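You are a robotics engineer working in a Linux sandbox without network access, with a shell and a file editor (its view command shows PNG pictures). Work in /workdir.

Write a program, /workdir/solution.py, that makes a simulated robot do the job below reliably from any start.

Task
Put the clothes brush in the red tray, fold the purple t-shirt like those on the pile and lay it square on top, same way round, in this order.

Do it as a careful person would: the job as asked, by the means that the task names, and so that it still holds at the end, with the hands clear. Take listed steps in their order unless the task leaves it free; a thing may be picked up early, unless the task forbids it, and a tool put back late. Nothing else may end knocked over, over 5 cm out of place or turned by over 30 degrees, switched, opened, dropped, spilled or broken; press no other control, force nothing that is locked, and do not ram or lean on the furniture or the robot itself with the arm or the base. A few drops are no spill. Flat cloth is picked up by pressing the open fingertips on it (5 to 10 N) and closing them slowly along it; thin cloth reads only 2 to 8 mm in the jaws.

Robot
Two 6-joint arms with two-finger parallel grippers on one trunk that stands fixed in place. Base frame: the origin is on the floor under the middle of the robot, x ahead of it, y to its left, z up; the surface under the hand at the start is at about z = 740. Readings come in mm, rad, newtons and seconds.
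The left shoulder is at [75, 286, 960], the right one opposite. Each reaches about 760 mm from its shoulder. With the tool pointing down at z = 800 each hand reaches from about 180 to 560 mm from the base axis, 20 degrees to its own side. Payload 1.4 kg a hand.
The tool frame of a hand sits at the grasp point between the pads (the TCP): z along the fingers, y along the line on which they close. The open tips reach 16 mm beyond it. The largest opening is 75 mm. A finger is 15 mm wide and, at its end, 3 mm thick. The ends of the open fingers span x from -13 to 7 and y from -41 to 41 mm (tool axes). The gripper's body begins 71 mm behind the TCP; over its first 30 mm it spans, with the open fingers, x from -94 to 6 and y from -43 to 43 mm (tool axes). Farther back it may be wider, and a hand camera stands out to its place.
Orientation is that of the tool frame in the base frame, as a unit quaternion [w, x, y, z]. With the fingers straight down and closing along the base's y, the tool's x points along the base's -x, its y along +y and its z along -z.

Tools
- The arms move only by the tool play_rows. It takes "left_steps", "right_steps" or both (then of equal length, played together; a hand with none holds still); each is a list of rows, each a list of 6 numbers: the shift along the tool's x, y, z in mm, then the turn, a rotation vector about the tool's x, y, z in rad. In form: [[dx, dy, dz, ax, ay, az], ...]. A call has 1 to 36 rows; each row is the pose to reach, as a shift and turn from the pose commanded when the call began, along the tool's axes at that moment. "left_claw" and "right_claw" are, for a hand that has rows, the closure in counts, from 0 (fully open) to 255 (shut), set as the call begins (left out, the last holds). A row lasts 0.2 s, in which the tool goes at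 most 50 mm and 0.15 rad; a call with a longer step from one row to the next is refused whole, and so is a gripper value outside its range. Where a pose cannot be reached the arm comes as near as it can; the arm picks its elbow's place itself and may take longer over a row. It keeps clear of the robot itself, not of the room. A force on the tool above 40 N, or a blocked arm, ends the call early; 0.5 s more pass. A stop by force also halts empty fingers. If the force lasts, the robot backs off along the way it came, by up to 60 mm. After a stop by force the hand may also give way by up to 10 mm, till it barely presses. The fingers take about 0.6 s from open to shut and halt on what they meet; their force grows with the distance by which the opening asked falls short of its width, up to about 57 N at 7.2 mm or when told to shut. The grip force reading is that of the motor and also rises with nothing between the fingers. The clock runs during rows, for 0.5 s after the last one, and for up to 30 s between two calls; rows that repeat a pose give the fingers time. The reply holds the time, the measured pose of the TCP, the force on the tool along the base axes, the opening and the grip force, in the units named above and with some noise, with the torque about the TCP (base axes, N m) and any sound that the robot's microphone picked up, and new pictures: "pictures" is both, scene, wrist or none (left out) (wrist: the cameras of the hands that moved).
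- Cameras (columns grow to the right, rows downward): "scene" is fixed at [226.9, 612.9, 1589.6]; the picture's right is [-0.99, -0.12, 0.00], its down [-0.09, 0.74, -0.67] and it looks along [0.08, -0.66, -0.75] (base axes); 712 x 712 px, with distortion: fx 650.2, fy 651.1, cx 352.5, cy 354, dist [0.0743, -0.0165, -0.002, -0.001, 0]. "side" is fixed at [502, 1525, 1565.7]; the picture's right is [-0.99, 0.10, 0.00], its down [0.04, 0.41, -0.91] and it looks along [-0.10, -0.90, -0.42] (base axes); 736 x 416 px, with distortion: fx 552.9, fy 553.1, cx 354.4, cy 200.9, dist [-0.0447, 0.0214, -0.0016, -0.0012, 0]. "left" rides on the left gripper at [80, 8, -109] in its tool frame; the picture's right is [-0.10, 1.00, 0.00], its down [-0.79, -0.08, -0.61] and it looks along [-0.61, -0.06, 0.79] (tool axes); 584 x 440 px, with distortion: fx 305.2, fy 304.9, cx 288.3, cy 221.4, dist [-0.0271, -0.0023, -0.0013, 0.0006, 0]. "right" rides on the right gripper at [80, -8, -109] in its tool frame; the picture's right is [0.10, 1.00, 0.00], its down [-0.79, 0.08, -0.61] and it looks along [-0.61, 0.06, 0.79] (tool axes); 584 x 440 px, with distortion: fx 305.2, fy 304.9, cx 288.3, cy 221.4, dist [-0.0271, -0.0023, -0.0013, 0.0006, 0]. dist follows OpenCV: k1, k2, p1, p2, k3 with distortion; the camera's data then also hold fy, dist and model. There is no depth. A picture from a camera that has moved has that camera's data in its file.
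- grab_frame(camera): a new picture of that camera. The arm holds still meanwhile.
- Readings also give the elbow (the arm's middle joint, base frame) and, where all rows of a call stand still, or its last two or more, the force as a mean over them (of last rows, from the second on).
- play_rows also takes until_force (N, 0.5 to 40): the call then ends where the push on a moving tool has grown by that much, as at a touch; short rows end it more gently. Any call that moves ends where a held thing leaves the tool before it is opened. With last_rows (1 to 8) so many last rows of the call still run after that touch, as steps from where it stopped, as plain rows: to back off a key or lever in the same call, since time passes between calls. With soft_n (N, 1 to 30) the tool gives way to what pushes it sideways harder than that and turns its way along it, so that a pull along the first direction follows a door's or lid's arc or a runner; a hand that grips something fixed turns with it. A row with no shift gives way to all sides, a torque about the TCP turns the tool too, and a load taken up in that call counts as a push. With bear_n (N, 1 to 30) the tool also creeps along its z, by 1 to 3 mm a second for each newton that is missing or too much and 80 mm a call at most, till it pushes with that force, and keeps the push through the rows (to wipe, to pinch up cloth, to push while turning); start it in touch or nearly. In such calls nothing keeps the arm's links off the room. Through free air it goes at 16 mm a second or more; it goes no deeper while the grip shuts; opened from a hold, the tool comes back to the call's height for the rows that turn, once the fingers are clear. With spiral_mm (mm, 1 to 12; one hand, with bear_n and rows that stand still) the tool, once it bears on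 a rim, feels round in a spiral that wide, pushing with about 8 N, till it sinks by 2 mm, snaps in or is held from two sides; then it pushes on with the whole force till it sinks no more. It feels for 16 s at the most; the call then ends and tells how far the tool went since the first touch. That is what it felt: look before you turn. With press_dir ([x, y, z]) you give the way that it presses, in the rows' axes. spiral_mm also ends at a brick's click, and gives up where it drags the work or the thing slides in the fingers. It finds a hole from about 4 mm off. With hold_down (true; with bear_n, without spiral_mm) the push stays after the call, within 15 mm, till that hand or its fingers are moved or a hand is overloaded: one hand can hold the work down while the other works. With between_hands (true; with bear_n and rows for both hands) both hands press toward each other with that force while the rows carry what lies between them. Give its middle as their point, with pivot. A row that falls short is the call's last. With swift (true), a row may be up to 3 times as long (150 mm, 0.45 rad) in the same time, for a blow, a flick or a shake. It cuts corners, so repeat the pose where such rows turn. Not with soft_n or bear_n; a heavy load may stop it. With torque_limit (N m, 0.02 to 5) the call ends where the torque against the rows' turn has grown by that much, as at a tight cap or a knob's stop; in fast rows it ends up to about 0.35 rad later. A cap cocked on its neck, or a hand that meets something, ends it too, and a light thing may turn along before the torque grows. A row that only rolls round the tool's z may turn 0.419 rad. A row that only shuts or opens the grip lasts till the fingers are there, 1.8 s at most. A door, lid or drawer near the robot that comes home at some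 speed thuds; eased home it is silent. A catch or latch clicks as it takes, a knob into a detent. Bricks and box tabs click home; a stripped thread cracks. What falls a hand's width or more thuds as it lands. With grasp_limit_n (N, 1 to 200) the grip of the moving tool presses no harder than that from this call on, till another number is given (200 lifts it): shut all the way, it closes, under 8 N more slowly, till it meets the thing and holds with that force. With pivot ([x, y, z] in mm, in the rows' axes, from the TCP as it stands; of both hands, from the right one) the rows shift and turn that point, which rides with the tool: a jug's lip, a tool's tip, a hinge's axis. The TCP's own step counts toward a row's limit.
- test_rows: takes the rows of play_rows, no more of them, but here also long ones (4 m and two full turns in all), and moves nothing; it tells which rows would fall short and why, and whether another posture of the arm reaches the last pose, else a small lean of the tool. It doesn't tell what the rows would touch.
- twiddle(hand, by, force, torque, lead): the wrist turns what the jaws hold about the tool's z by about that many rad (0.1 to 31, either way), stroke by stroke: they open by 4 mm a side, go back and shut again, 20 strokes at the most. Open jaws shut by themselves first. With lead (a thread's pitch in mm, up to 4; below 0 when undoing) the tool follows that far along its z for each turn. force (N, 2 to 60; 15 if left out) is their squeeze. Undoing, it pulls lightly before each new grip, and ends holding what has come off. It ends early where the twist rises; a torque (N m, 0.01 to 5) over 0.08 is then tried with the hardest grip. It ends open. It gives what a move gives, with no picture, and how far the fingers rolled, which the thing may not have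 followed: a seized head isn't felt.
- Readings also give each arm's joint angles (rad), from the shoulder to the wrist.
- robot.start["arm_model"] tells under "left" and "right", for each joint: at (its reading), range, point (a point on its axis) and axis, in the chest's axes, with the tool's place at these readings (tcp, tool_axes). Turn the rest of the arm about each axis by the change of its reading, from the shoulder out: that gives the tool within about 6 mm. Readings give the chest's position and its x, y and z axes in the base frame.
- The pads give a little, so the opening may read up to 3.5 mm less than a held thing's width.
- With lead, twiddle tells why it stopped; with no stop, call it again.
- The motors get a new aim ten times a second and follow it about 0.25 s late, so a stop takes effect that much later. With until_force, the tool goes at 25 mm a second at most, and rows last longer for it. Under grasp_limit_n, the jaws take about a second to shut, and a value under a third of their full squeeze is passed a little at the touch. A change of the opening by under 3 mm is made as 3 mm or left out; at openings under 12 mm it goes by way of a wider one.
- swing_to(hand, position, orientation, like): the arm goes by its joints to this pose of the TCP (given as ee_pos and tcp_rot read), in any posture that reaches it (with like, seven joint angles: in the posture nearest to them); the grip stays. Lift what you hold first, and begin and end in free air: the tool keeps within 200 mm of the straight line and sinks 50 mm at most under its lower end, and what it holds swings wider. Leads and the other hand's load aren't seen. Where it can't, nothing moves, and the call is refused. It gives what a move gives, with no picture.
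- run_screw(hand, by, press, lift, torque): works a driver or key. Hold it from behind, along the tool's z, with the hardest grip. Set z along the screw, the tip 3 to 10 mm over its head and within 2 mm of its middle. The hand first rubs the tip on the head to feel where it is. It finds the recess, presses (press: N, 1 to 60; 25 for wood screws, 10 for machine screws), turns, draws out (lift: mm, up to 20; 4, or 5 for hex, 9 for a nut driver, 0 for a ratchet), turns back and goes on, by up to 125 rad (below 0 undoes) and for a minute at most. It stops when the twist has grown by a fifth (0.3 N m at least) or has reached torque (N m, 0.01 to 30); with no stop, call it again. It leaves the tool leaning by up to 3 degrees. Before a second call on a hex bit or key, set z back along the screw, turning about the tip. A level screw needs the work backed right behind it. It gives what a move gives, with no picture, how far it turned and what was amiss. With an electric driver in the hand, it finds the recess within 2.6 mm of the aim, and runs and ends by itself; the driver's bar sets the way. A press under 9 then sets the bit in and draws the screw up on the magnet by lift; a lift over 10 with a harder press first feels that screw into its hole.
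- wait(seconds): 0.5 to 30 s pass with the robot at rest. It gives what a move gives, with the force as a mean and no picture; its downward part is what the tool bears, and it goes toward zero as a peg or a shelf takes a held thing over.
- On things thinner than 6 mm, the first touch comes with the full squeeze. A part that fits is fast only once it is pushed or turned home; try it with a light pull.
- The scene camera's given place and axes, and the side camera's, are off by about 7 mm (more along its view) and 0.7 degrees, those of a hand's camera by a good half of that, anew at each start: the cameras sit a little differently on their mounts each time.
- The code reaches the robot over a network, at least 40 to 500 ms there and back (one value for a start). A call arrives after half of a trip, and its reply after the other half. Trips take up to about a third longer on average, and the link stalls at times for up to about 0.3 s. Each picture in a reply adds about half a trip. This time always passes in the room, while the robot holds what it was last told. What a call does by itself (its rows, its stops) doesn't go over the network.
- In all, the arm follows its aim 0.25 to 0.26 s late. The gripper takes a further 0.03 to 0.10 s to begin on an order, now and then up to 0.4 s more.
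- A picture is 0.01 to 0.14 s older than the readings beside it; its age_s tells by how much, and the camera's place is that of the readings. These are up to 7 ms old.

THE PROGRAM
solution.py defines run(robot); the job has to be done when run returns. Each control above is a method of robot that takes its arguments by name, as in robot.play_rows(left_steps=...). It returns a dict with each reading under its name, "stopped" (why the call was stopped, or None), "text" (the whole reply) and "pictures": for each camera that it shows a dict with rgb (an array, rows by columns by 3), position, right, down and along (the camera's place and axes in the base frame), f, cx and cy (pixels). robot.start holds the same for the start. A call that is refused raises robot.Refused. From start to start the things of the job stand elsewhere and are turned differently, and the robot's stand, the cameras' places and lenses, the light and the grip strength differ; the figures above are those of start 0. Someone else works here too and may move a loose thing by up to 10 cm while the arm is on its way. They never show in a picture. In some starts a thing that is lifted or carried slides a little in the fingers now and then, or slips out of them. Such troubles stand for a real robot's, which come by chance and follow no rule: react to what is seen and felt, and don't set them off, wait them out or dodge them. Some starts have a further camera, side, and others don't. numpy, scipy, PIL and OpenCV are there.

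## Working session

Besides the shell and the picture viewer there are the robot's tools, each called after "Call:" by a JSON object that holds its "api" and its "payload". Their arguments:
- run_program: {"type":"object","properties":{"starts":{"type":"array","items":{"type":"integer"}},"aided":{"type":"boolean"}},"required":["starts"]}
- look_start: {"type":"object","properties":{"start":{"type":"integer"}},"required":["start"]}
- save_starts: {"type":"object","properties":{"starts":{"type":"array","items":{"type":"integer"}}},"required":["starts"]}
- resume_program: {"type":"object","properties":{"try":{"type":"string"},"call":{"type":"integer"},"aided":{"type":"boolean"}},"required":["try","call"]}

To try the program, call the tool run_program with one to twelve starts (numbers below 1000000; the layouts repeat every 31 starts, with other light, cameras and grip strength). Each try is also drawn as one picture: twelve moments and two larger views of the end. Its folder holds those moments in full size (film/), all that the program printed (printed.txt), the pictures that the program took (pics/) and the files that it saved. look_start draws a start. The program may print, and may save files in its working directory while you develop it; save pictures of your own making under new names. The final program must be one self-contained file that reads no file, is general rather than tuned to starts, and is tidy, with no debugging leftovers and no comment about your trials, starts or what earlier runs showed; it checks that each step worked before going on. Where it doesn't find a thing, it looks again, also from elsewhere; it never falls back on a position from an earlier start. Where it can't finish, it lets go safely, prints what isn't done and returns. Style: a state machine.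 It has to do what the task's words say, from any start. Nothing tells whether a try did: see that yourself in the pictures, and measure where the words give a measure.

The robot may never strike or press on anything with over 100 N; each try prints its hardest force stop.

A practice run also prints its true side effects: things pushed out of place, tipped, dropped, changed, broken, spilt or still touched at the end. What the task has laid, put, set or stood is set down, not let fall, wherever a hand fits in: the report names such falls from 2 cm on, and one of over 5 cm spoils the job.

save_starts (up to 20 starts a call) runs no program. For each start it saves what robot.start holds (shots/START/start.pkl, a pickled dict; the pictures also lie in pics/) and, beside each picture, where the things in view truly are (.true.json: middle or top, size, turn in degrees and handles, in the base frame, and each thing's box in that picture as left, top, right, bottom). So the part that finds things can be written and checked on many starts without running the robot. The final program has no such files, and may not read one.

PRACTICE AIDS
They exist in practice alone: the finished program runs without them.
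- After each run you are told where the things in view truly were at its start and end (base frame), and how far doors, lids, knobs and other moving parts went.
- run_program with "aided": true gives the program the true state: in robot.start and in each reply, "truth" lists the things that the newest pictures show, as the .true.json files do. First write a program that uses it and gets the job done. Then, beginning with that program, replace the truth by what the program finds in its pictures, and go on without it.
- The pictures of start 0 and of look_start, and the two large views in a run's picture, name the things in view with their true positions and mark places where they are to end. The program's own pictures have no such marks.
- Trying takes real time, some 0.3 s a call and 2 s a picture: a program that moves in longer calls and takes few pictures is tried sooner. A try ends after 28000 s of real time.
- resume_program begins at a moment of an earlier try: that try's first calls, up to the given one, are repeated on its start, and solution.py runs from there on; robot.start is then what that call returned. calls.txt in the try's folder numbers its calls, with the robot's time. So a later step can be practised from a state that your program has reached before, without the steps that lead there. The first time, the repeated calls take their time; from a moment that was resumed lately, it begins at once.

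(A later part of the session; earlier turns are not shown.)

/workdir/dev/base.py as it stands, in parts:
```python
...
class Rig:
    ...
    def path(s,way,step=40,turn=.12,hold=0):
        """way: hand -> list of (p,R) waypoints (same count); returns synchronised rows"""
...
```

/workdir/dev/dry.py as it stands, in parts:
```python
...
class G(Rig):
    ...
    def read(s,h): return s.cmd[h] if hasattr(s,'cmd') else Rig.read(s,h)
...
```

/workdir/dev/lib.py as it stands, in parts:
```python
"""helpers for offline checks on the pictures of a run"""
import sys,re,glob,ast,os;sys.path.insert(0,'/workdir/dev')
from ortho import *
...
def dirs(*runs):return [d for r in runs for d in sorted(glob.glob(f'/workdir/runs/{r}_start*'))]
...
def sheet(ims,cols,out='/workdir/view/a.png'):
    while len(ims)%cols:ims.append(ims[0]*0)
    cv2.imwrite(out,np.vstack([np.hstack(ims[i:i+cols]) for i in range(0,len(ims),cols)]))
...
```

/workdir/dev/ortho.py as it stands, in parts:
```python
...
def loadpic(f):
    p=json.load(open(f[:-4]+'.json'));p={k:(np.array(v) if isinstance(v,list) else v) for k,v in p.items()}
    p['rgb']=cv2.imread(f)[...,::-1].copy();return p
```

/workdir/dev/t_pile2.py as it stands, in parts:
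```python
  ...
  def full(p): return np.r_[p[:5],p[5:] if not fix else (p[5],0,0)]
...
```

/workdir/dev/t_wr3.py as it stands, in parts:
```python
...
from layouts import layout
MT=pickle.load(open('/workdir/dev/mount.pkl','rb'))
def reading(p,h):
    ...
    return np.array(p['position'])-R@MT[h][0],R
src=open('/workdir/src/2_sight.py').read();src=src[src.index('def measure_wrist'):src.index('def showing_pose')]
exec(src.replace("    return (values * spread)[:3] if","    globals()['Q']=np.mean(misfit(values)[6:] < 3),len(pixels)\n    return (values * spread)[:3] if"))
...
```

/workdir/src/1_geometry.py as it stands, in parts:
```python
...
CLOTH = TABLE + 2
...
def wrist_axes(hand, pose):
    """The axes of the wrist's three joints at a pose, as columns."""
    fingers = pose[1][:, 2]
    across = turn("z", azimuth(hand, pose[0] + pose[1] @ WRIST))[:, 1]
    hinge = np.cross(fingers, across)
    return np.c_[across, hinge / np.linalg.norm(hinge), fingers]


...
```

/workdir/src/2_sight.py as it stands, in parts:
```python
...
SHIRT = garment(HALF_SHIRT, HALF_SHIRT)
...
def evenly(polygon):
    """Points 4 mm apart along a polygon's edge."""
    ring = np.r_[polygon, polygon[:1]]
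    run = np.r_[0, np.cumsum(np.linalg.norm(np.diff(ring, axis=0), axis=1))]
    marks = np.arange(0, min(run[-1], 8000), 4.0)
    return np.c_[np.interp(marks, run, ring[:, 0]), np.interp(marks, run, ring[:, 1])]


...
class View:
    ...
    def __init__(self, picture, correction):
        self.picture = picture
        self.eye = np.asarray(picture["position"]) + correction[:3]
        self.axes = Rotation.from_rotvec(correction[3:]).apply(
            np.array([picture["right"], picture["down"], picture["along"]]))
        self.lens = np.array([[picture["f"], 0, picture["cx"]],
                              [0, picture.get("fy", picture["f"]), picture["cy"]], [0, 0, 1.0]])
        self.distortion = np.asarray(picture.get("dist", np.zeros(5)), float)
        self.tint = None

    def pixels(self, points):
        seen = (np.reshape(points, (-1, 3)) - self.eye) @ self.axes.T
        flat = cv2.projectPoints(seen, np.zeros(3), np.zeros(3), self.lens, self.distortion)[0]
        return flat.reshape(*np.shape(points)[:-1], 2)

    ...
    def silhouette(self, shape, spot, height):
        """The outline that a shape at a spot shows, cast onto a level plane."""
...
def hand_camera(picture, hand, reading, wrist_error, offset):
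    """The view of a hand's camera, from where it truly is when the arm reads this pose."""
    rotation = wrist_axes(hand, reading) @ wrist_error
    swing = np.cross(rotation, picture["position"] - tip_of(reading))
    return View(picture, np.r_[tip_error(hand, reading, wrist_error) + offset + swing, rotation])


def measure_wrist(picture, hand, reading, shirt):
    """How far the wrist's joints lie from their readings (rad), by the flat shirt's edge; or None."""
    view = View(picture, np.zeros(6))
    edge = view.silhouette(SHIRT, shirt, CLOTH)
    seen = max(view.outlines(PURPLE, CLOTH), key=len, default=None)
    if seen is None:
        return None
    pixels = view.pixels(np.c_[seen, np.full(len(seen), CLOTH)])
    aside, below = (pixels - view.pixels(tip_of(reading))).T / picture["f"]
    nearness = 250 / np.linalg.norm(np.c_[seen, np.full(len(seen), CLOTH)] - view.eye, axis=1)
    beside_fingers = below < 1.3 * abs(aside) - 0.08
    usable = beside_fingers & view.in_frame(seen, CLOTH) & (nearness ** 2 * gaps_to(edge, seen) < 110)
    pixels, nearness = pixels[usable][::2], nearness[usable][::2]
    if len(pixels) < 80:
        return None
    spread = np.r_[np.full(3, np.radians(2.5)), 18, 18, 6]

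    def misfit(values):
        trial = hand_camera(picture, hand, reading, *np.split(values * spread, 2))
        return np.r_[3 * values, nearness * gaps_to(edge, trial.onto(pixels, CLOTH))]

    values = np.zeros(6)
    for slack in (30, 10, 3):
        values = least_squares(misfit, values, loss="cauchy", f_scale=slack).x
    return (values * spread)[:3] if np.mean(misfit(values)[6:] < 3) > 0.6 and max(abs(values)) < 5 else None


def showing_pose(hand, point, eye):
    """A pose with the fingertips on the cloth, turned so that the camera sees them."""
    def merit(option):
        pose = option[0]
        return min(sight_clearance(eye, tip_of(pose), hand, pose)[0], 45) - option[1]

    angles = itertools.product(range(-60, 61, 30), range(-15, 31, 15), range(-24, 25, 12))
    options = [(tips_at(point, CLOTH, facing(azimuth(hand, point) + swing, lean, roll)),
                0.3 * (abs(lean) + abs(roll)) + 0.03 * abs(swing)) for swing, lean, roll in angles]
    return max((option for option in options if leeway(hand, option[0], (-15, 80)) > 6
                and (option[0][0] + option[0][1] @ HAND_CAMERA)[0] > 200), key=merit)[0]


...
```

View /workdir/view/a.png

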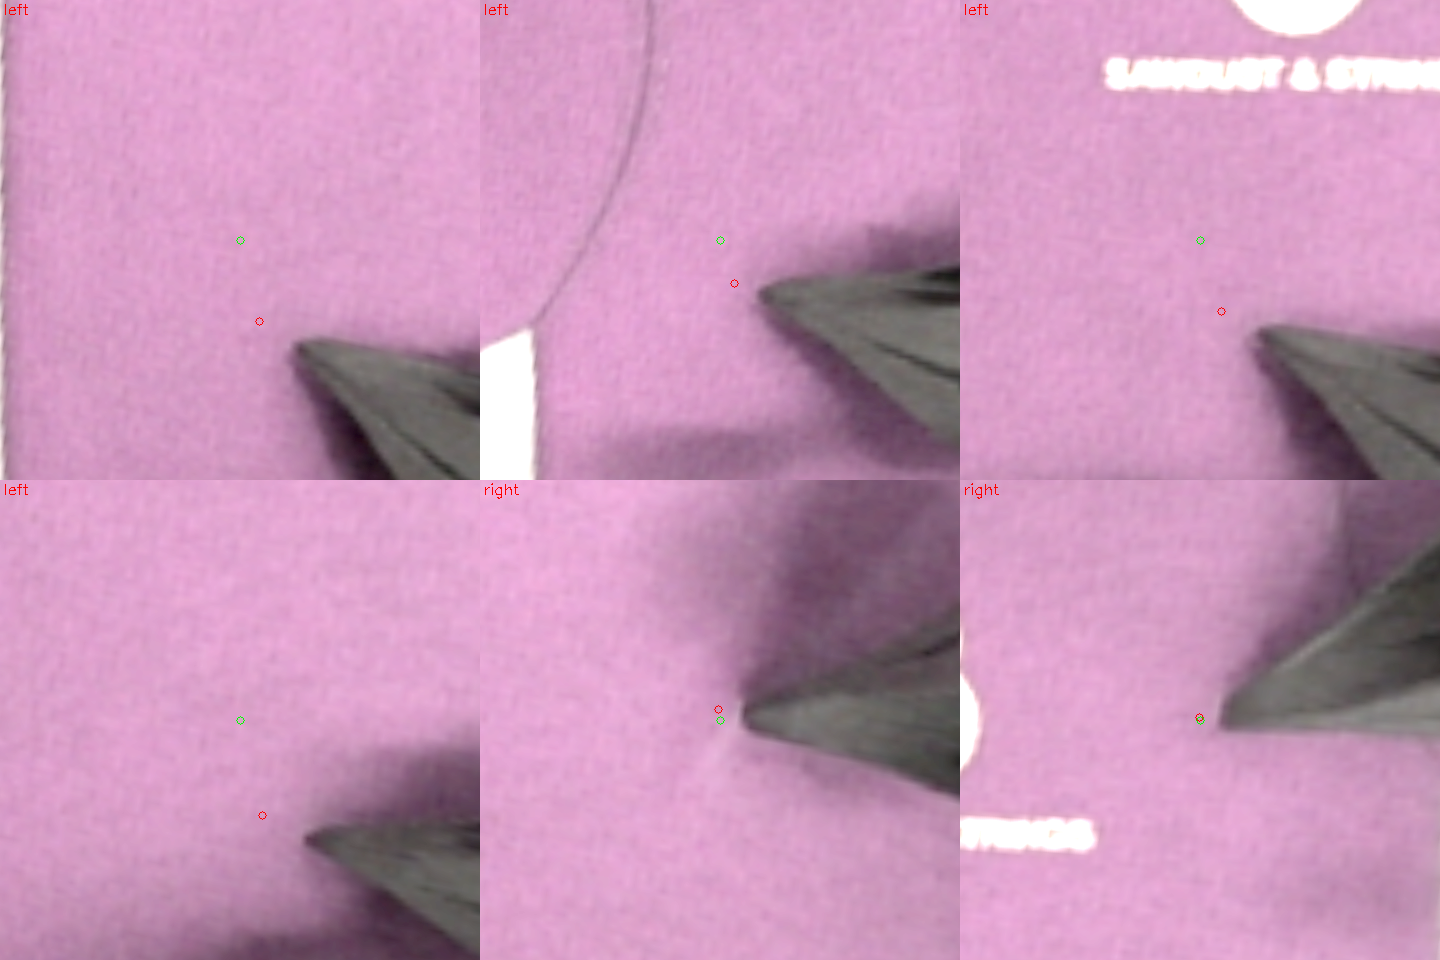

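```bash
cd /workdir; cat > /tmp/t.py <<'E'
import sys,pickle;sys.path.insert(0,'/workdir/dev')
from lib import *
MT=pickle.load(open('/workdir/dev/mount.pkl','rb'))
def reading(p,h):
    A=np.array([p['right'],p['down'],p['along']]);R=Rotation.from_matrix(A.T@np.linalg.inv(MT[h][1:].T)).as_matrix()
    return np.array(p['position'])-R@MT[h][0],R
src=open('/workdir/src/2_sight.py').read();src=src[src.index('def measure_wrist'):src.index('def showing_pose')]
exec(src.replace("    return (values * spread)[:3] if","    globals()['Q']=locals()\n    return (values * spread)[:3] if"))
d=dirs('053')[0];ims=[]
hand='left';f=[f for f in sorted(glob.glob(d+f'/pics/*_{hand}.png')) if '/000' not in f][0];pic=loadpic(f);rd=reading(pic,hand);print(wrist_axes(hand,rd).round(2).tolist(),rd)
def show(values,sp):
    v=hand_camera(pic,hand,rd,*np.split(values*Q['spread'],2));im=cv2.resize(pic['rgb'][...,::-1],None,fx=1.3,fy=1.3)
    e=evenly(v.silhouette(SHIRT,np.array(sp),CLOTH))
    for q in v.pixels(np.c_[e,np.full(len(e),CLOTH)]):
        if abs(q).max()<2000:cv2.circle(im,tuple(map(int,q*1.3)),1,(0,255,0),-1)
    for q in Q['pixels']:cv2.circle(im,tuple(map(int,q*1.3)),1,(0,255,255),-1)
    ims.append(im)
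for sp in((162.4,73.3,-.9),(184,60,0)):
    measure_wrist(pic,hand,rd,np.array(sp));m=Q['misfit'];show(Q['values'],sp)
    out=[];rng=np.random.default_rng(0)
    for k in range(10):
        v=Q['values'] if k==0 else rng.normal(size=6)*1.2
        for slack in (10,3):r=least_squares(m,v,loss='cauchy',f_scale=slack);v=r.x
        out.append((r.cost,v));print(round(r.cost),np.degrees(v[:3]*Q['spread'][:3]),v[3:]*Q['spread'][3:],round(np.mean(m(v)[6:]<3),2),len(Q['pixels']))
    show(min(out,key=lambda o:o[0])[1],sp)
sheet(ims,2)
E
python3 /tmp/t.py
```

```text
[[0.78, 0.63, -0.16], [0.63, -0.78, -0.05], [0.0, -0.06, -0.99]] (array([206. ,  14.6, 897.9]), array([[-0.9, -0.3, -0.2],
       [-0.3,  1. , -0.1],
       [ 0.2, -0. , -1. ]]))
447 [6.5 9.7 0.6] [-43.2 -59.8 -30.4] 0.77 145
442 [2.6 7.3 1.4] [-36.6 -34.6 -13.4] 0.78 145
442 [2.6 7.3 1.4] [-36.6 -34.6 -13.4] 0.78 145
210 [-4.7  3.5  2.6] [-24.   18.9   3.6] 0.94 145
210 [-4.7  3.5  2.6] [-24.   18.9   3.6] 0.94 145
442 [2.6 7.3 1.4] [-36.6 -34.6 -13.4] 0.78 145
210 [-4.7  3.5  2.6] [-24.   18.9   3.6] 0.94 145
210 [-4.7  3.5  2.6] [-24.   18.9   3.6] 0.94 145
442 [2.6 7.3 1.4] [-36.6 -34.6 -13.4] 0.78 145
442 [2.6 7.3 1.4] [-36.6 -34.6 -13.4] 0.78 145
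443 [4.  8.2 0.2] [-15.9 -57.6 -19.5] 0.77 145
438 [2.5 7.3 0.5] [-13.4 -47.5 -13.5] 0.78 145
438 [2.5 7.3 0.5] [-13.4 -47.5 -13.5] 0.78 145
201 [-4.8  3.5  1.7] [-1.6  6.1  3.6] 0.94 145
438 [2.5 7.3 0.5] [-13.4 -47.5 -13.5] 0.78 145
438 [2.5 7.3 0.5] [-13.4 -47.5 -13.5] 0.78 145
201 [-4.8  3.5  1.7] [-1.6  6.1  3.6] 0.94 145
201 [-4.8  3.5  1.7] [-1.6  6.1  3.6] 0.94 145
201 [-4.8  3.5  1.7] [-1.6  6.1  3.6] 0.94 145
438 [2.5 7.3 0.5] [-13.4 -47.5 -13.5] 0.78 145
```

View /workdir/view/a.png

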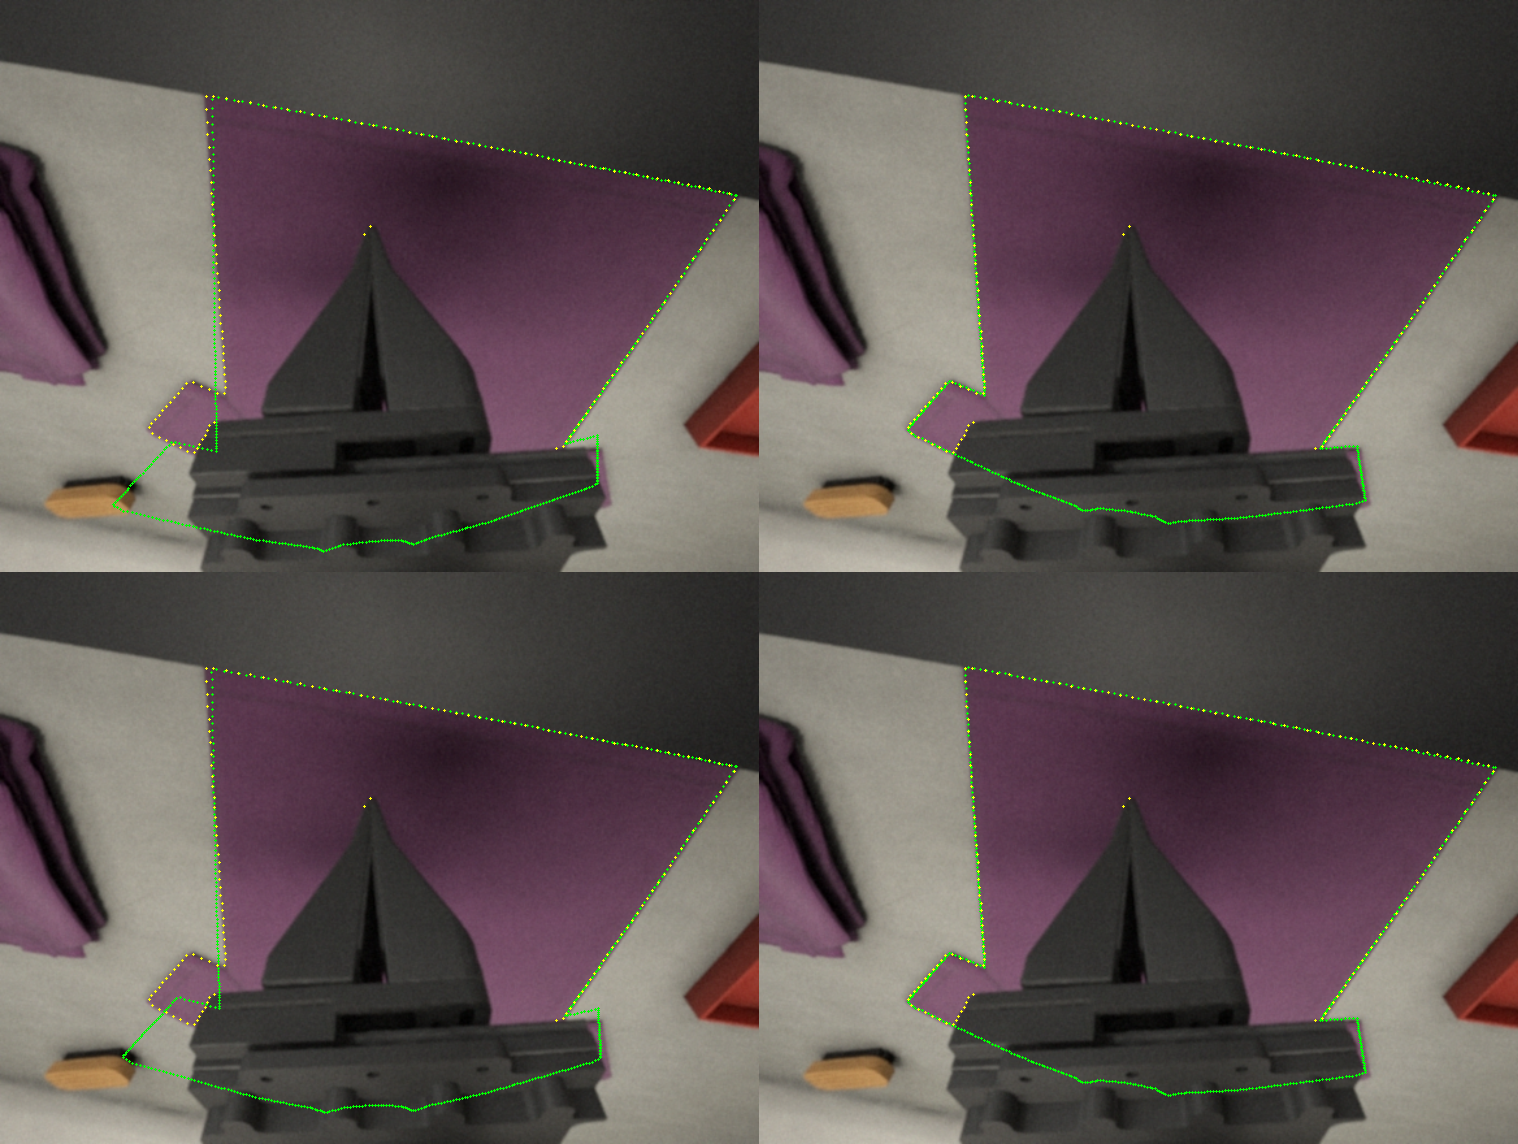

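```bash
cd /workdir; ls; wc -l src/*; cat dev/build.sh; cat dev/sub.py
```

```text
__pycache__
dev
pics
runs
shots
solution.py
src
start0
view
  169 src/1_geometry.py
  303 src/2_sight.py
  193 src/3_motion.py
   63 src/4_brush.py
  128 src/5_cloth.py
  471 src/6_job.py
 1327 total
#!/bin/bash
# build.sh [experiment]: solution.py from src, with the development hooks if an experiment is named
cd /workdir; cat src/[0-9]_*.py > solution.py
[ -n "$1" ] && cat dev/hook.py dev/$1.py >> solution.py
python3 -m py_compile solution.py && wc -l solution.py
def sub(p,*pairs):
    s=open('/workdir/'+p).read()
    for a,b in pairs:
        assert a in s,(p,a)
        s=s.replace(a,b)
    open('/workdir/'+p,'w').write(s)
```

```bash
cd /workdir; cat src/1_geometry.py src/2_sight.py
```

```text
"""Put the brush in the tray, fold the t-shirt and lay it square on the pile.

The right hand passes the brush to the left one, which sets it in the tray. Both hands fold
the shirt's sides under, lift the strip by its middle and lay it double on the pile. A pile
that only one hand reaches is slid nearer for that, and slid back afterwards.

Lengths are in mm and angles in degrees, in the robot's base frame.
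A pose is (position, rotation matrix) of a TCP; a spot is (x, y, heading) on the table.
"""
import itertools
import re
from collections import Counter

import cv2
import numpy as np
from scipy.optimize import least_squares
from scipy.spatial import cKDTree
from scipy.spatial.transform import Rotation

HANDS = ("left", "right")
SIDE = {"left": 1, "right": -1}
ARM_BASE = {"left": np.array([60.0, 300.0]), "right": np.array([60.0, -300.0])}
DOWN = np.diag([-1.0, 1.0, -1.0])
UP = np.array([0.0, 0.0, 1.0])
TIP = np.array([0.0, 0.0, 16.0])
WRIST = np.array([-44.1, 0.0, -166.4])
WRIST_LINK = 73.9
HAND_CAMERA = np.array([80.0, 0.0, -109.0])
HAND_BODY = np.array([(x, y, z) for x in (6.0, -44, -94) for y in (-43, 0, 43) for z in (-71, -101)])

TABLE = 740.0
CLOTH = TABLE + 2
BRUSH_TOP = TABLE + 34
TRAY_FLOOR = TABLE + 4
PILE_TOP = TABLE + 41
PILE_LENGTH, PILE_WIDTH = 244.0, 215.0


class Trouble(Exception):
    """A step did not go as it should."""


# ---------------------------------------------------------------- geometry

def turn(axis, angle):
    c, s = np.cos(np.radians(angle)), np.sin(np.radians(angle))
    return np.array({"x": [[1, 0, 0], [0, c, -s], [0, s, c]],
                     "y": [[c, 0, s], [0, 1, 0], [-s, 0, c]],
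                     "z": [[c, -s, 0], [s, c, 0], [0, 0, 1]]}[axis])


def facing(heading, lean=0.0, roll=0.0):
    """Fingers down and closing across the heading, leaning ahead and rolled to the left."""
    return turn("z", heading) @ turn("x", roll) @ turn("y", -lean) @ DOWN


def bearing(vector):
    return float(np.degrees(np.arctan2(vector[1], vector[0])))


def azimuth(hand, point):
    return bearing(np.asarray(point)[:2] - ARM_BASE[hand])


def nearest_axis(heading, wanted):
    """Of a line's two headings, the one nearer to the wanted heading."""
    return wanted + (heading - wanted + 90) % 180 - 90


def at(spot, ahead=0.0, left=0.0):
    return spot[:2] + turn("z", spot[2])[:2, :2] @ [ahead, left]


def local(spot, points):
    return (np.asarray(points)[..., :2] - spot[:2]) @ turn("z", spot[2])[:2, :2]


def apart(a, b):
    return float(np.hypot(a[0] - b[0], a[1] - b[1]))


def tip_of(pose):
    return pose[0] + pose[1] @ TIP


def tips_at(point, height, rotation):
    """The pose with the finger ends over a point and their lowest edge at a height."""
    return np.r_[point[:2], height + 7 * abs(rotation[2, 0])] - rotation @ TIP, rotation


def moved(pose, shift):
    return pose[0] + shift, pose[1]


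def posture(hand, pose):
    """The arm at a pose: its leeway, and the places of its joints from the base to the wrist."""
    position, rotation = pose
    fingers = rotation[:, 2]
    wrist = position + rotation @ WRIST
    outward, across, _ = turn("z", azimuth(hand, wrist)).T
    link = fingers - across * (fingers @ across)
    link /= np.linalg.norm(link)
    root = np.r_[ARM_BASE[hand], 960] + 20 * outward
    line = wrist - WRIST_LINK * link - root
    upper, fore, span = 264.0, 252.2, np.linalg.norm(line)
    elbow = np.arccos(np.clip((upper ** 2 + fore ** 2 - span ** 2) / (2 * upper * fore), -1, 1))
    rise = np.arctan2(line[2], line @ outward) + np.arccos(
        np.clip((upper ** 2 + span ** 2 - fore ** 2) / (2 * upper * span), -1, 1))
    shoulder, bend = np.pi / 2 - rise, elbow - 0.2402
    pitch = rise + bend - np.pi - np.arctan2(link[2], link @ outward)
    sway = np.arcsin(np.clip(fingers @ across, -1, 1))
    hinge = np.cross(link, across)
    twist = np.arctan2(np.cross(hinge, rotation[:, 0]) @ fingers, -hinge @ rotation[:, 0])
    limits = (2.059 - shoulder, shoulder + 1.536, bend - 0.035, 3.054 - bend,
              1.536 - abs(pitch), 1.536 - abs(sway), 2.059 - abs(twist))
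    joints = [root - 100 * UP, root, root + upper * (np.cos(rise) * outward + np.sin(rise) * UP),
              root + line, wrist]
    return min((upper + fore - span) / 3, np.degrees(min(limits))), joints


def wrist_axes(hand, pose):
    """The axes of the wrist's three joints at a pose, as columns."""
    fingers = pose[1][:, 2]
    across = turn("z", azimuth(hand, pose[0] + pose[1] @ WRIST))[:, 1]
    hinge = np.cross(fingers, across)
    return np.c_[across, hinge / np.linalg.norm(hinge), fingers]


def wrist_levers(hand, pose):
    """How the finger ends move with each of the wrist's three joints, as columns."""
    axes = wrist_axes(hand, pose)
    reach = pose[1] @ (TIP - WRIST)
    return np.cross(axes.T, [reach + WRIST_LINK * np.cross(axes[:, 0], axes[:, 1]), reach, reach]).T


def tip_error(hand, pose, wrist_error):
    """How far the finger ends lie from their reading, given how far the wrist's joints do.

    An arm reads true with its fingers down, straight ahead of its base.
    """
    ahead = np.r_[ARM_BASE[hand] + (400, 0), TABLE], DOWN
    return (wrist_levers(hand, pose) - wrist_levers(hand, ahead)) @ (wrist_error * (0.95, 0.75, 1))


def leeway(hand, pose, lifts=(0,)):
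    """How far a pose lies inside the arm's range: degrees to a joint limit or spare reach / 3."""
    return min(posture(hand, moved(pose, lift * UP))[0] for lift in lifts)


def sight_clearance(eye, targets, hand, pose):
    """How far the lines of sight to the targets pass from the arm and the hand's body."""
    joints = posture(hand, pose)[1]
    links = np.concatenate([np.linspace(a, b, 7) for a, b in zip(joints, joints[1:])])
    body = pose[0] + np.r_[HAND_BODY, [HAND_CAMERA, (40, 0, -115)]] @ pose[1].T
    lines = np.atleast_2d(targets) - eye
    lines /= np.linalg.norm(lines, axis=1, keepdims=True)
    gaps = [np.linalg.norm(np.cross(points[:, None] - eye, lines), axis=2).min(0) for points in (links, body)]
    return np.minimum(gaps[0] - 55, gaps[1] - 25)


def over_pile(pile, points, margin):
    return np.all(abs(local(pile, points)) < np.array([PILE_LENGTH, PILE_WIDTH]) / 2 + margin, axis=-1)


def hand_clear(pose, pile):
    """Whether the hand's body and camera stay off the table and the pile."""
    points = pose[0] + np.r_[HAND_BODY, [HAND_CAMERA]] @ pose[1].T
    points[-1, 2] -= 16
    return bool(np.all(points[:, 2] > np.where(over_pile(pile, points, 20), PILE_TOP + 10, TABLE + 16)))


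# ---------------------------------------------------------------- sight

PURPLE, RED, WOOD = 43.0, -4.0, -52.0
WORK_AREA = np.array([[150.0, -780.0], [900.0, 640.0]])


def prism(length, width, corner, heights):
    """Vertices of an upright block with rounded corners."""
    ring = [np.array([np.sign(c) * (length / 2 - corner), np.sign(s) * (width / 2 - corner)])
            + corner * np.array([c, s])
            for c, s in ((np.cos(a), np.sin(a)) for a in np.radians(np.arange(11.25, 360, 22.5)))]
    return np.array([[*point, z] for z in heights for point in ring])


BRUSH = prism(130, 44, 20, (TABLE + 15, BRUSH_TOP + 1))
TRAY = prism(190, 110, 0, (TABLE, TABLE + 28))
PILE = prism(227, 201, 38, (TABLE + 8, PILE_TOP - 3)) @ turn("z", 1.5) + (-1.6, -0.7, 0)
STACK = np.r_[PILE, prism(230, 203, 30, (PILE_TOP + 19,)) + (-6, 0, 0)]
FINGERS = np.array([(x, side * y, z) for xs, y, z in (((6, -6), 2, 16), ((7, -34), 11, -29))
                    for x in xs for side in (1, -1)], float)
NECK = 484.0
HALF_SHIRT = [(0, 182), (293, 183), (279, 219), (378, 280), (388, 273), (460, 146),
              (490, 74), (502, 59), (488, 38), (NECK, 0)]
STRIP_WIDTH = 176.0
HALF_STRIP = [(0, STRIP_WIDTH / 2 - 6), (470, STRIP_WIDTH / 2 + 6)] + HALF_SHIRT[-4:]


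def garment(left, right):
    """A flat outline from its two halves, each given from the hem to the neck."""
    return np.array([(u, v, CLOTH) for u, v in left] + [(u, -v, CLOTH) for u, v in right[-2::-1]])


SHIRT = garment(HALF_SHIRT, HALF_SHIRT)
ONE_SIDE_FOLDED = {1: garment(HALF_STRIP, HALF_SHIRT), -1: garment(HALF_SHIRT, HALF_STRIP)}
STRIP = garment(HALF_STRIP, HALF_STRIP)


def evenly(polygon):
    """Points 4 mm apart along a polygon's edge."""
    ring = np.r_[polygon, polygon[:1]]
    run = np.r_[0, np.cumsum(np.linalg.norm(np.diff(ring, axis=0), axis=1))]
    marks = np.arange(0, min(run[-1], 8000), 4.0)
    return np.c_[np.interp(marks, run, ring[:, 0]), np.interp(marks, run, ring[:, 1])]


def gaps_to(polygon, points):
    """Distance of each point from the edge of a polygon."""
    edges = np.roll(polygon, -1, axis=0) - polygon
    offsets = points[:, None] - polygon
    share = np.clip((offsets * edges).sum(2) / ((edges ** 2).sum(1) + 1e-9), 0, 1)
    return np.linalg.norm(offsets - share[..., None] * edges, axis=2).min(1)


class View:
    """A picture with its camera, corrected by a shift (mm) and a rotation vector (rad)."""

    def __init__(self, picture, correction):
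        self.picture = picture
        self.eye = np.asarray(picture["position"]) + correction[:3]
        self.axes = Rotation.from_rotvec(correction[3:]).apply(
            np.array([picture["right"], picture["down"], picture["along"]]))
        self.lens = np.array([[picture["f"], 0, picture["cx"]],
                              [0, picture.get("fy", picture["f"]), picture["cy"]], [0, 0, 1.0]])
        self.distortion = np.asarray(picture.get("dist", np.zeros(5)), float)
        self.tint = None

    def pixels(self, points):
        seen = (np.reshape(points, (-1, 3)) - self.eye) @ self.axes.T
        flat = cv2.projectPoints(seen, np.zeros(3), np.zeros(3), self.lens, self.distortion)[0]
        return flat.reshape(*np.shape(points)[:-1], 2)

    def onto(self, pixels, height):
        """Where the rays through these pixels meet a level plane."""
        flat = cv2.undistortPoints(np.reshape(pixels, (-1, 1, 2)).astype(float),
                                   self.lens, self.distortion)[:, 0]
        rays = np.c_[flat, np.ones(len(flat))] @ self.axes
        return self.eye[:2] + rays[:, :2] * (height - self.eye[2]) / np.minimum(rays[:, 2:], -1e-3)

    def sample(self, layer, points):
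        where = self.pixels(points).astype(np.float32)
        return cv2.remap(layer, where[..., 0], where[..., 1], cv2.INTER_LINEAR)

    def strength(self, hue):
        """How strongly each pixel has this hue, taking the table's colour as grey."""
        if self.tint is None:
            light = np.log(cv2.GaussianBlur(self.picture["rgb"].astype(np.float32), (0, 0), 0.7) + 6)
            light[..., ::2] -= light[..., 1:2]
            grid = np.stack(np.meshgrid(np.arange(200, 800, 15.0), np.arange(-650, 550, 15.0), TABLE), -1)
            table = self.sample(light, grid[:, :, 0]).reshape(-1, 3)
            table = table[(table[:, 1] > 3.5) & (np.hypot(table[:, 0], table[:, 2]) < 0.22)]
            grey = np.median(table[table[:, 1] >= np.median(table[:, 1])], axis=0) if len(table) > 30 else 0
            self.tint = (light - grey)[..., ::2]
        axes = turn("z", hue)[:2, :2].astype(np.float32)
        along, aside = np.moveaxis(self.tint @ axes, -1, 0)
        return along * (abs(aside) < 0.4 * along)

    def outlines(self, hue, height):
        """The outlines of this hue in the work area, as points 4 mm apart at a height."""
        mask = (self.strength(hue) > 0.22).astype(np.uint8)
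        mask = cv2.morphologyEx(mask, cv2.MORPH_OPEN, np.ones((3, 3), np.uint8))
        mask = cv2.resize(mask, None, fx=2, fy=2, interpolation=cv2.INTER_NEAREST)
        found = []
        for contour in cv2.findContours(mask, cv2.RETR_EXTERNAL, cv2.CHAIN_APPROX_NONE)[0]:
            if len(contour) < 100:
                continue
            points = self.onto(contour[:, 0] / 2 - 0.25, height)
            points = cv2.blur(np.r_[points[-4:], points, points[:4]], (1, 9))[4:-4]
            middle = points.mean(0)
            if np.all(middle > WORK_AREA[0]) and np.all(middle < WORK_AREA[1]):
                found.append(evenly(points))
        return found

    def silhouette(self, shape, spot, height):
        """The outline that a shape at a spot shows, cast onto a level plane."""
        points = shape @ turn("z", spot[2]).T + [spot[0], spot[1], 0]
        scale = (self.eye[2] - height) / (self.eye[2] - points[:, 2:])
        cast = self.eye[:2] + (points[:, :2] - self.eye[:2]) * scale
        if np.ptp(shape[:, 2]) == 0:
            return cast
        return cast[cv2.convexHull(cast.astype(np.float32), returnPoints=False)[:, 0]]

    def in_frame(self, points, height):
        where = self.pixels(np.c_[points, np.full(len(points), height)])
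        return np.all((where > 3) & (where < np.array(self.picture["rgb"].shape[1::-1]) - 4), axis=1)

    def match(self, shape, outline, height, guess):
        """Fit a shape to an outline; gives the spot and the share of its edge that bears it out."""
        spot = np.asarray(guess, float)
        soft = not any(shape is crisp for crisp in (BRUSH, TRAY, SHIRT))
        for slack in (15.0, 7.0 if soft and shape is not PILE else 3.0):
            spot = spot + least_squares(
                lambda step: gaps_to(self.silhouette(shape, spot + step, height), outline), np.zeros(3),
                loss="cauchy", f_scale=slack, xtol=1e-2, ftol=1e-3, max_nfev=25).x
        edge = evenly(self.silhouette(shape, spot, height))
        shown = edge[self.in_frame(edge, height)]
        met = cKDTree(outline).query(shown)[0] < (12 if soft else 7)
        return spot, met.sum() / max(len(shown), 0.55 * len(edge))

    def find(self, shape, hue, need, hint=None):
        """The spot of a thing of known shape and hue, or None if too little of its edge shows."""
        height = shape[:, 2].mean()
        full = cv2.contourArea(cv2.convexHull(shape[:, :2].astype(np.float32)))
        best = None
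        for outline in self.outlines(hue, height):
            moments = cv2.moments(outline.astype(np.float32))
            guesses = [] if hint is None or cKDTree(outline).query(hint[:2])[0] > 250 else [hint]
            whole = self.in_frame(outline, height)
            if 0.3 * full < moments["m00"] < 2.2 * full:
                middle = np.array([moments["m10"], moments["m01"]]) / moments["m00"]
                heading = bearing((moments["mu20"] - moments["mu02"], 2 * moments["mu11"])) / 2
                guess = np.r_[middle - 0.8 * shape[:, :2].mean(0), 0 if hue == PURPLE else heading]
                guesses.append(guess)
                if not whole.all():
                    guesses.append(guess + np.r_[0.5 * (outline[~whole].mean(0) - middle), 0])
            for guess in guesses if whole.sum() > 20 else ():
                spot, share = self.match(shape, outline[whole], height, guess)
                if share > need:
                    best, need = spot, share
        return best

    def cloth_edges(self):
        """Points on the edges of all purple cloth, as if it lay flat on the table."""
        outlines = [points[self.in_frame(points, CLOTH)] for points in self.outlines(PURPLE, CLOTH)]
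        return np.concatenate(outlines or [np.zeros((0, 2))])

    def measure_open_side(self, shirt, side):
        """The shirt's spot from the collar and the side that still lies flat."""
        edge = self.cloth_edges()
        near = gaps_to(self.silhouette(SHIRT, shirt, CLOTH), edge) < 40
        edge = edge[near & (side * local(shirt, edge)[:, 1] > -30)]
        if len(edge) < 100:
            return shirt
        spot = self.match(SHIRT, edge, CLOTH, shirt)[0]
        return np.r_[at(shirt, 0, local(shirt, spot)[1]), spot[2]]

    def measure_strip(self, strip):
        """The folded strip's spot and mean width, from its two flanks and its two ends."""
        edge = self.cloth_edges()
        half_thickness = 4 + np.clip(local(strip, edge)[:, :1], 0, NECK) / 60
        u, v = local(strip, edge + (self.eye[:2] - edge) * half_thickness / (self.eye[2] - CLOTH)).T
        flanks = []
        for side in (1, -1):
            flank = abs(side * v - STRIP_WIDTH / 2) < 36
            bands = {mark: side * v[flank & (abs(u - mark) < 15)] for mark in range(35, 440, 25)}
            marks = [(mark, side * np.percentile(band, 25)) for mark, band in bands.items() if len(band) > 3]
            if len(marks) < 5:
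                return strip, STRIP_WIDTH
            flanks.append(np.polyfit(*np.transpose(marks), 1))
        slope, aside = np.mean(flanks, axis=0)
        ends = [u[(abs(u - end) < 25) & (abs(v) < half)] - end for end, half in ((0, 70), (NECK, 30))]
        ahead = np.mean([np.median(end) for end in ends if len(end) > 8] or [0])
        return (np.r_[at(strip, ahead, aside), strip[2] + bearing((1, slope))],
                np.polyval(flanks[0] - flanks[1], NECK / 2))

    def overhang(self, shape, spot):
        """How far purple cloth shows beyond a shape at a spot."""
        height = shape[:, 2].mean()
        edge = self.silhouette(shape, spot, height).astype(np.float32)
        return max((-cv2.pointPolygonTest(edge, (float(x), float(y)), True)
                    for outline in self.outlines(PURPLE, height) for x, y in outline), default=np.inf)

    def shows_shift(self, earlier, shape, hue, spot):
        """Whether the thing's hue shows near its spot where an earlier view had none."""
        height, ticks = shape[:, 2].mean(), np.arange(-260.0, 261.0, 4)
        middle = at(spot, *shape[:, :2].mean(0))
        grid = np.stack(np.meshgrid(middle[0] + ticks, middle[1] + ticks, height), -1)[:, :, 0]
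        before = cv2.dilate(earlier.sample(earlier.strength(hue), grid), np.ones((5, 5), np.uint8))
        new = (self.sample(self.strength(hue), grid) > 0.3) & (before < 0.2)
        points = grid[cv2.erode(new.astype(np.uint8), np.ones((2, 2), np.uint8)) > 0][:, :2]
        edge = self.silhouette(shape, spot, height).astype(np.float32)
        outside = [-cv2.pointPolygonTest(edge, (float(x), float(y)), True) for x, y in points]
        return sum(6 < gap < 110 for gap in outside) > 12

    def find_fingertips(self, pose):
        """The pixel of the shut fingers' end in front of the shirt, or None."""
        tip, search, size = tip_of(pose), 38, 17
        sight = (tip - self.eye) / np.linalg.norm(tip - self.eye)
        across = np.cross(sight, UP) / np.linalg.norm(np.cross(sight, UP))
        plane = np.array([across, np.cross(sight, across)])
        ticks = np.arange(-search - size, search + size + 1.0)
        purple = self.sample(self.strength(PURPLE), tip + np.stack(np.meshgrid(ticks, ticks), -1) @ plane)
        wedge = np.zeros((2 * size + 1,) * 2, np.float32)
        corners = (FINGERS - TIP) @ pose[1].T @ plane.T + size
        cv2.fillConvexPoly(wedge, cv2.convexHull(np.round(corners * 16).astype(np.int32)), 1.0, shift=4)
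        if np.mean(purple > 0.3) < 0.2:
            return None
        cover = np.clip((0.9 - purple / np.median(purple[purple > 0.3])) / 0.35, 0, 1).astype(np.float32)
        misfit = cv2.matchTemplate(cover, cv2.GaussianBlur(wedge, (0, 0), 1.5), cv2.TM_SQDIFF) / wedge.size
        least, _, where, _ = cv2.minMaxLoc(misfit)
        return self.pixels(tip + (np.array(where) - search) @ plane) if least < 0.04 else None


def hand_camera(picture, hand, reading, wrist_error, offset):
    """The view of a hand's camera, from where it truly is when the arm reads this pose."""
    rotation = wrist_axes(hand, reading) @ wrist_error
    swing = np.cross(rotation, picture["position"] - tip_of(reading))
    return View(picture, np.r_[tip_error(hand, reading, wrist_error) + offset + swing, rotation])


def measure_wrist(picture, hand, reading, shirt):
    """How far the wrist's joints lie from their readings (rad), by the flat shirt's edge; or None."""
    view = View(picture, np.zeros(6))
    edge = view.silhouette(SHIRT, shirt, CLOTH)
    seen = max(view.outlines(PURPLE, CLOTH), key=len, default=None)
    if seen is None:
        return None
    pixels = view.pixels(np.c_[seen, np.full(len(seen), CLOTH)])
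    aside, below = (pixels - view.pixels(tip_of(reading))).T / picture["f"]
    nearness = 250 / np.linalg.norm(np.c_[seen, np.full(len(seen), CLOTH)] - view.eye, axis=1)
    beside_fingers = below < 1.3 * abs(aside) - 0.08
    usable = beside_fingers & view.in_frame(seen, CLOTH) & (nearness ** 2 * gaps_to(edge, seen) < 110)
    pixels, nearness = pixels[usable][::2], nearness[usable][::2]
    if len(pixels) < 80:
        return None
    spread = np.r_[np.full(3, np.radians(2.5)), 18, 18, 6]

    def misfit(values):
        trial = hand_camera(picture, hand, reading, *np.split(values * spread, 2))
        return np.r_[3 * values, nearness * gaps_to(edge, trial.onto(pixels, CLOTH))]

    values = np.zeros(6)
    for slack in (30, 10, 3):
        values = least_squares(misfit, values, loss="cauchy", f_scale=slack).x
    return (values * spread)[:3] if np.mean(misfit(values)[6:] < 3) > 0.6 and max(abs(values)) < 5 else None


def showing_pose(hand, point, eye):
    """A pose with the fingertips on the cloth, turned so that the camera sees them."""
    def merit(option):
        pose = option[0]
        return min(sight_clearance(eye, tip_of(pose), hand, pose)[0], 45) - option[1]

    angles = itertools.product(range(-60, 61, 30), range(-15, 31, 15), range(-24, 25, 12))
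    options = [(tips_at(point, CLOTH, facing(azimuth(hand, point) + swing, lean, roll)),
                0.3 * (abs(lean) + abs(roll)) + 0.03 * abs(swing)) for swing, lean, roll in angles]
    return max((option for option in options if leeway(hand, option[0], (-15, 80)) > 6
                and (option[0][0] + option[0][1] @ HAND_CAMERA)[0] > 200), key=merit)[0]


def hem_viewpoint(hand, shirt, height):
    """A pose from which the hand's camera sees the whole hem and both flanks of the flat shirt."""
    poses = [tips_at(at(shirt, 40, SIDE[hand] * v), TABLE + height, facing(SIDE[hand] * 17, -10))
             for v in range(-60, 100, 12)]
    return next((pose for pose in poses if leeway(hand, pose) > 4), poses[-1])


def reconcile(touches):
    """The camera's correction and each hand's level offset that best explain where fingertips were seen."""
    spread = np.r_[np.full(3, 6.0), np.full(3, np.radians(0.45)), np.full(4, 1.5)]

    def unpack(values):
        values = values * spread
        return values[:6], dict(zip(HANDS, values[6:].reshape(2, 2)))

    def misfit(values):
        correction, offsets = unpack(values)
        gaps = [View(picture, correction).onto(pixel, CLOTH + 4)[0] - tip[:2] - offsets[hand]
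                for hand, picture, pixel, tip in touches]
        return np.r_[values, np.ravel(gaps) / 1.5]

    return unpack(least_squares(misfit, np.zeros(10), loss="soft_l1", f_scale=2).x)
```

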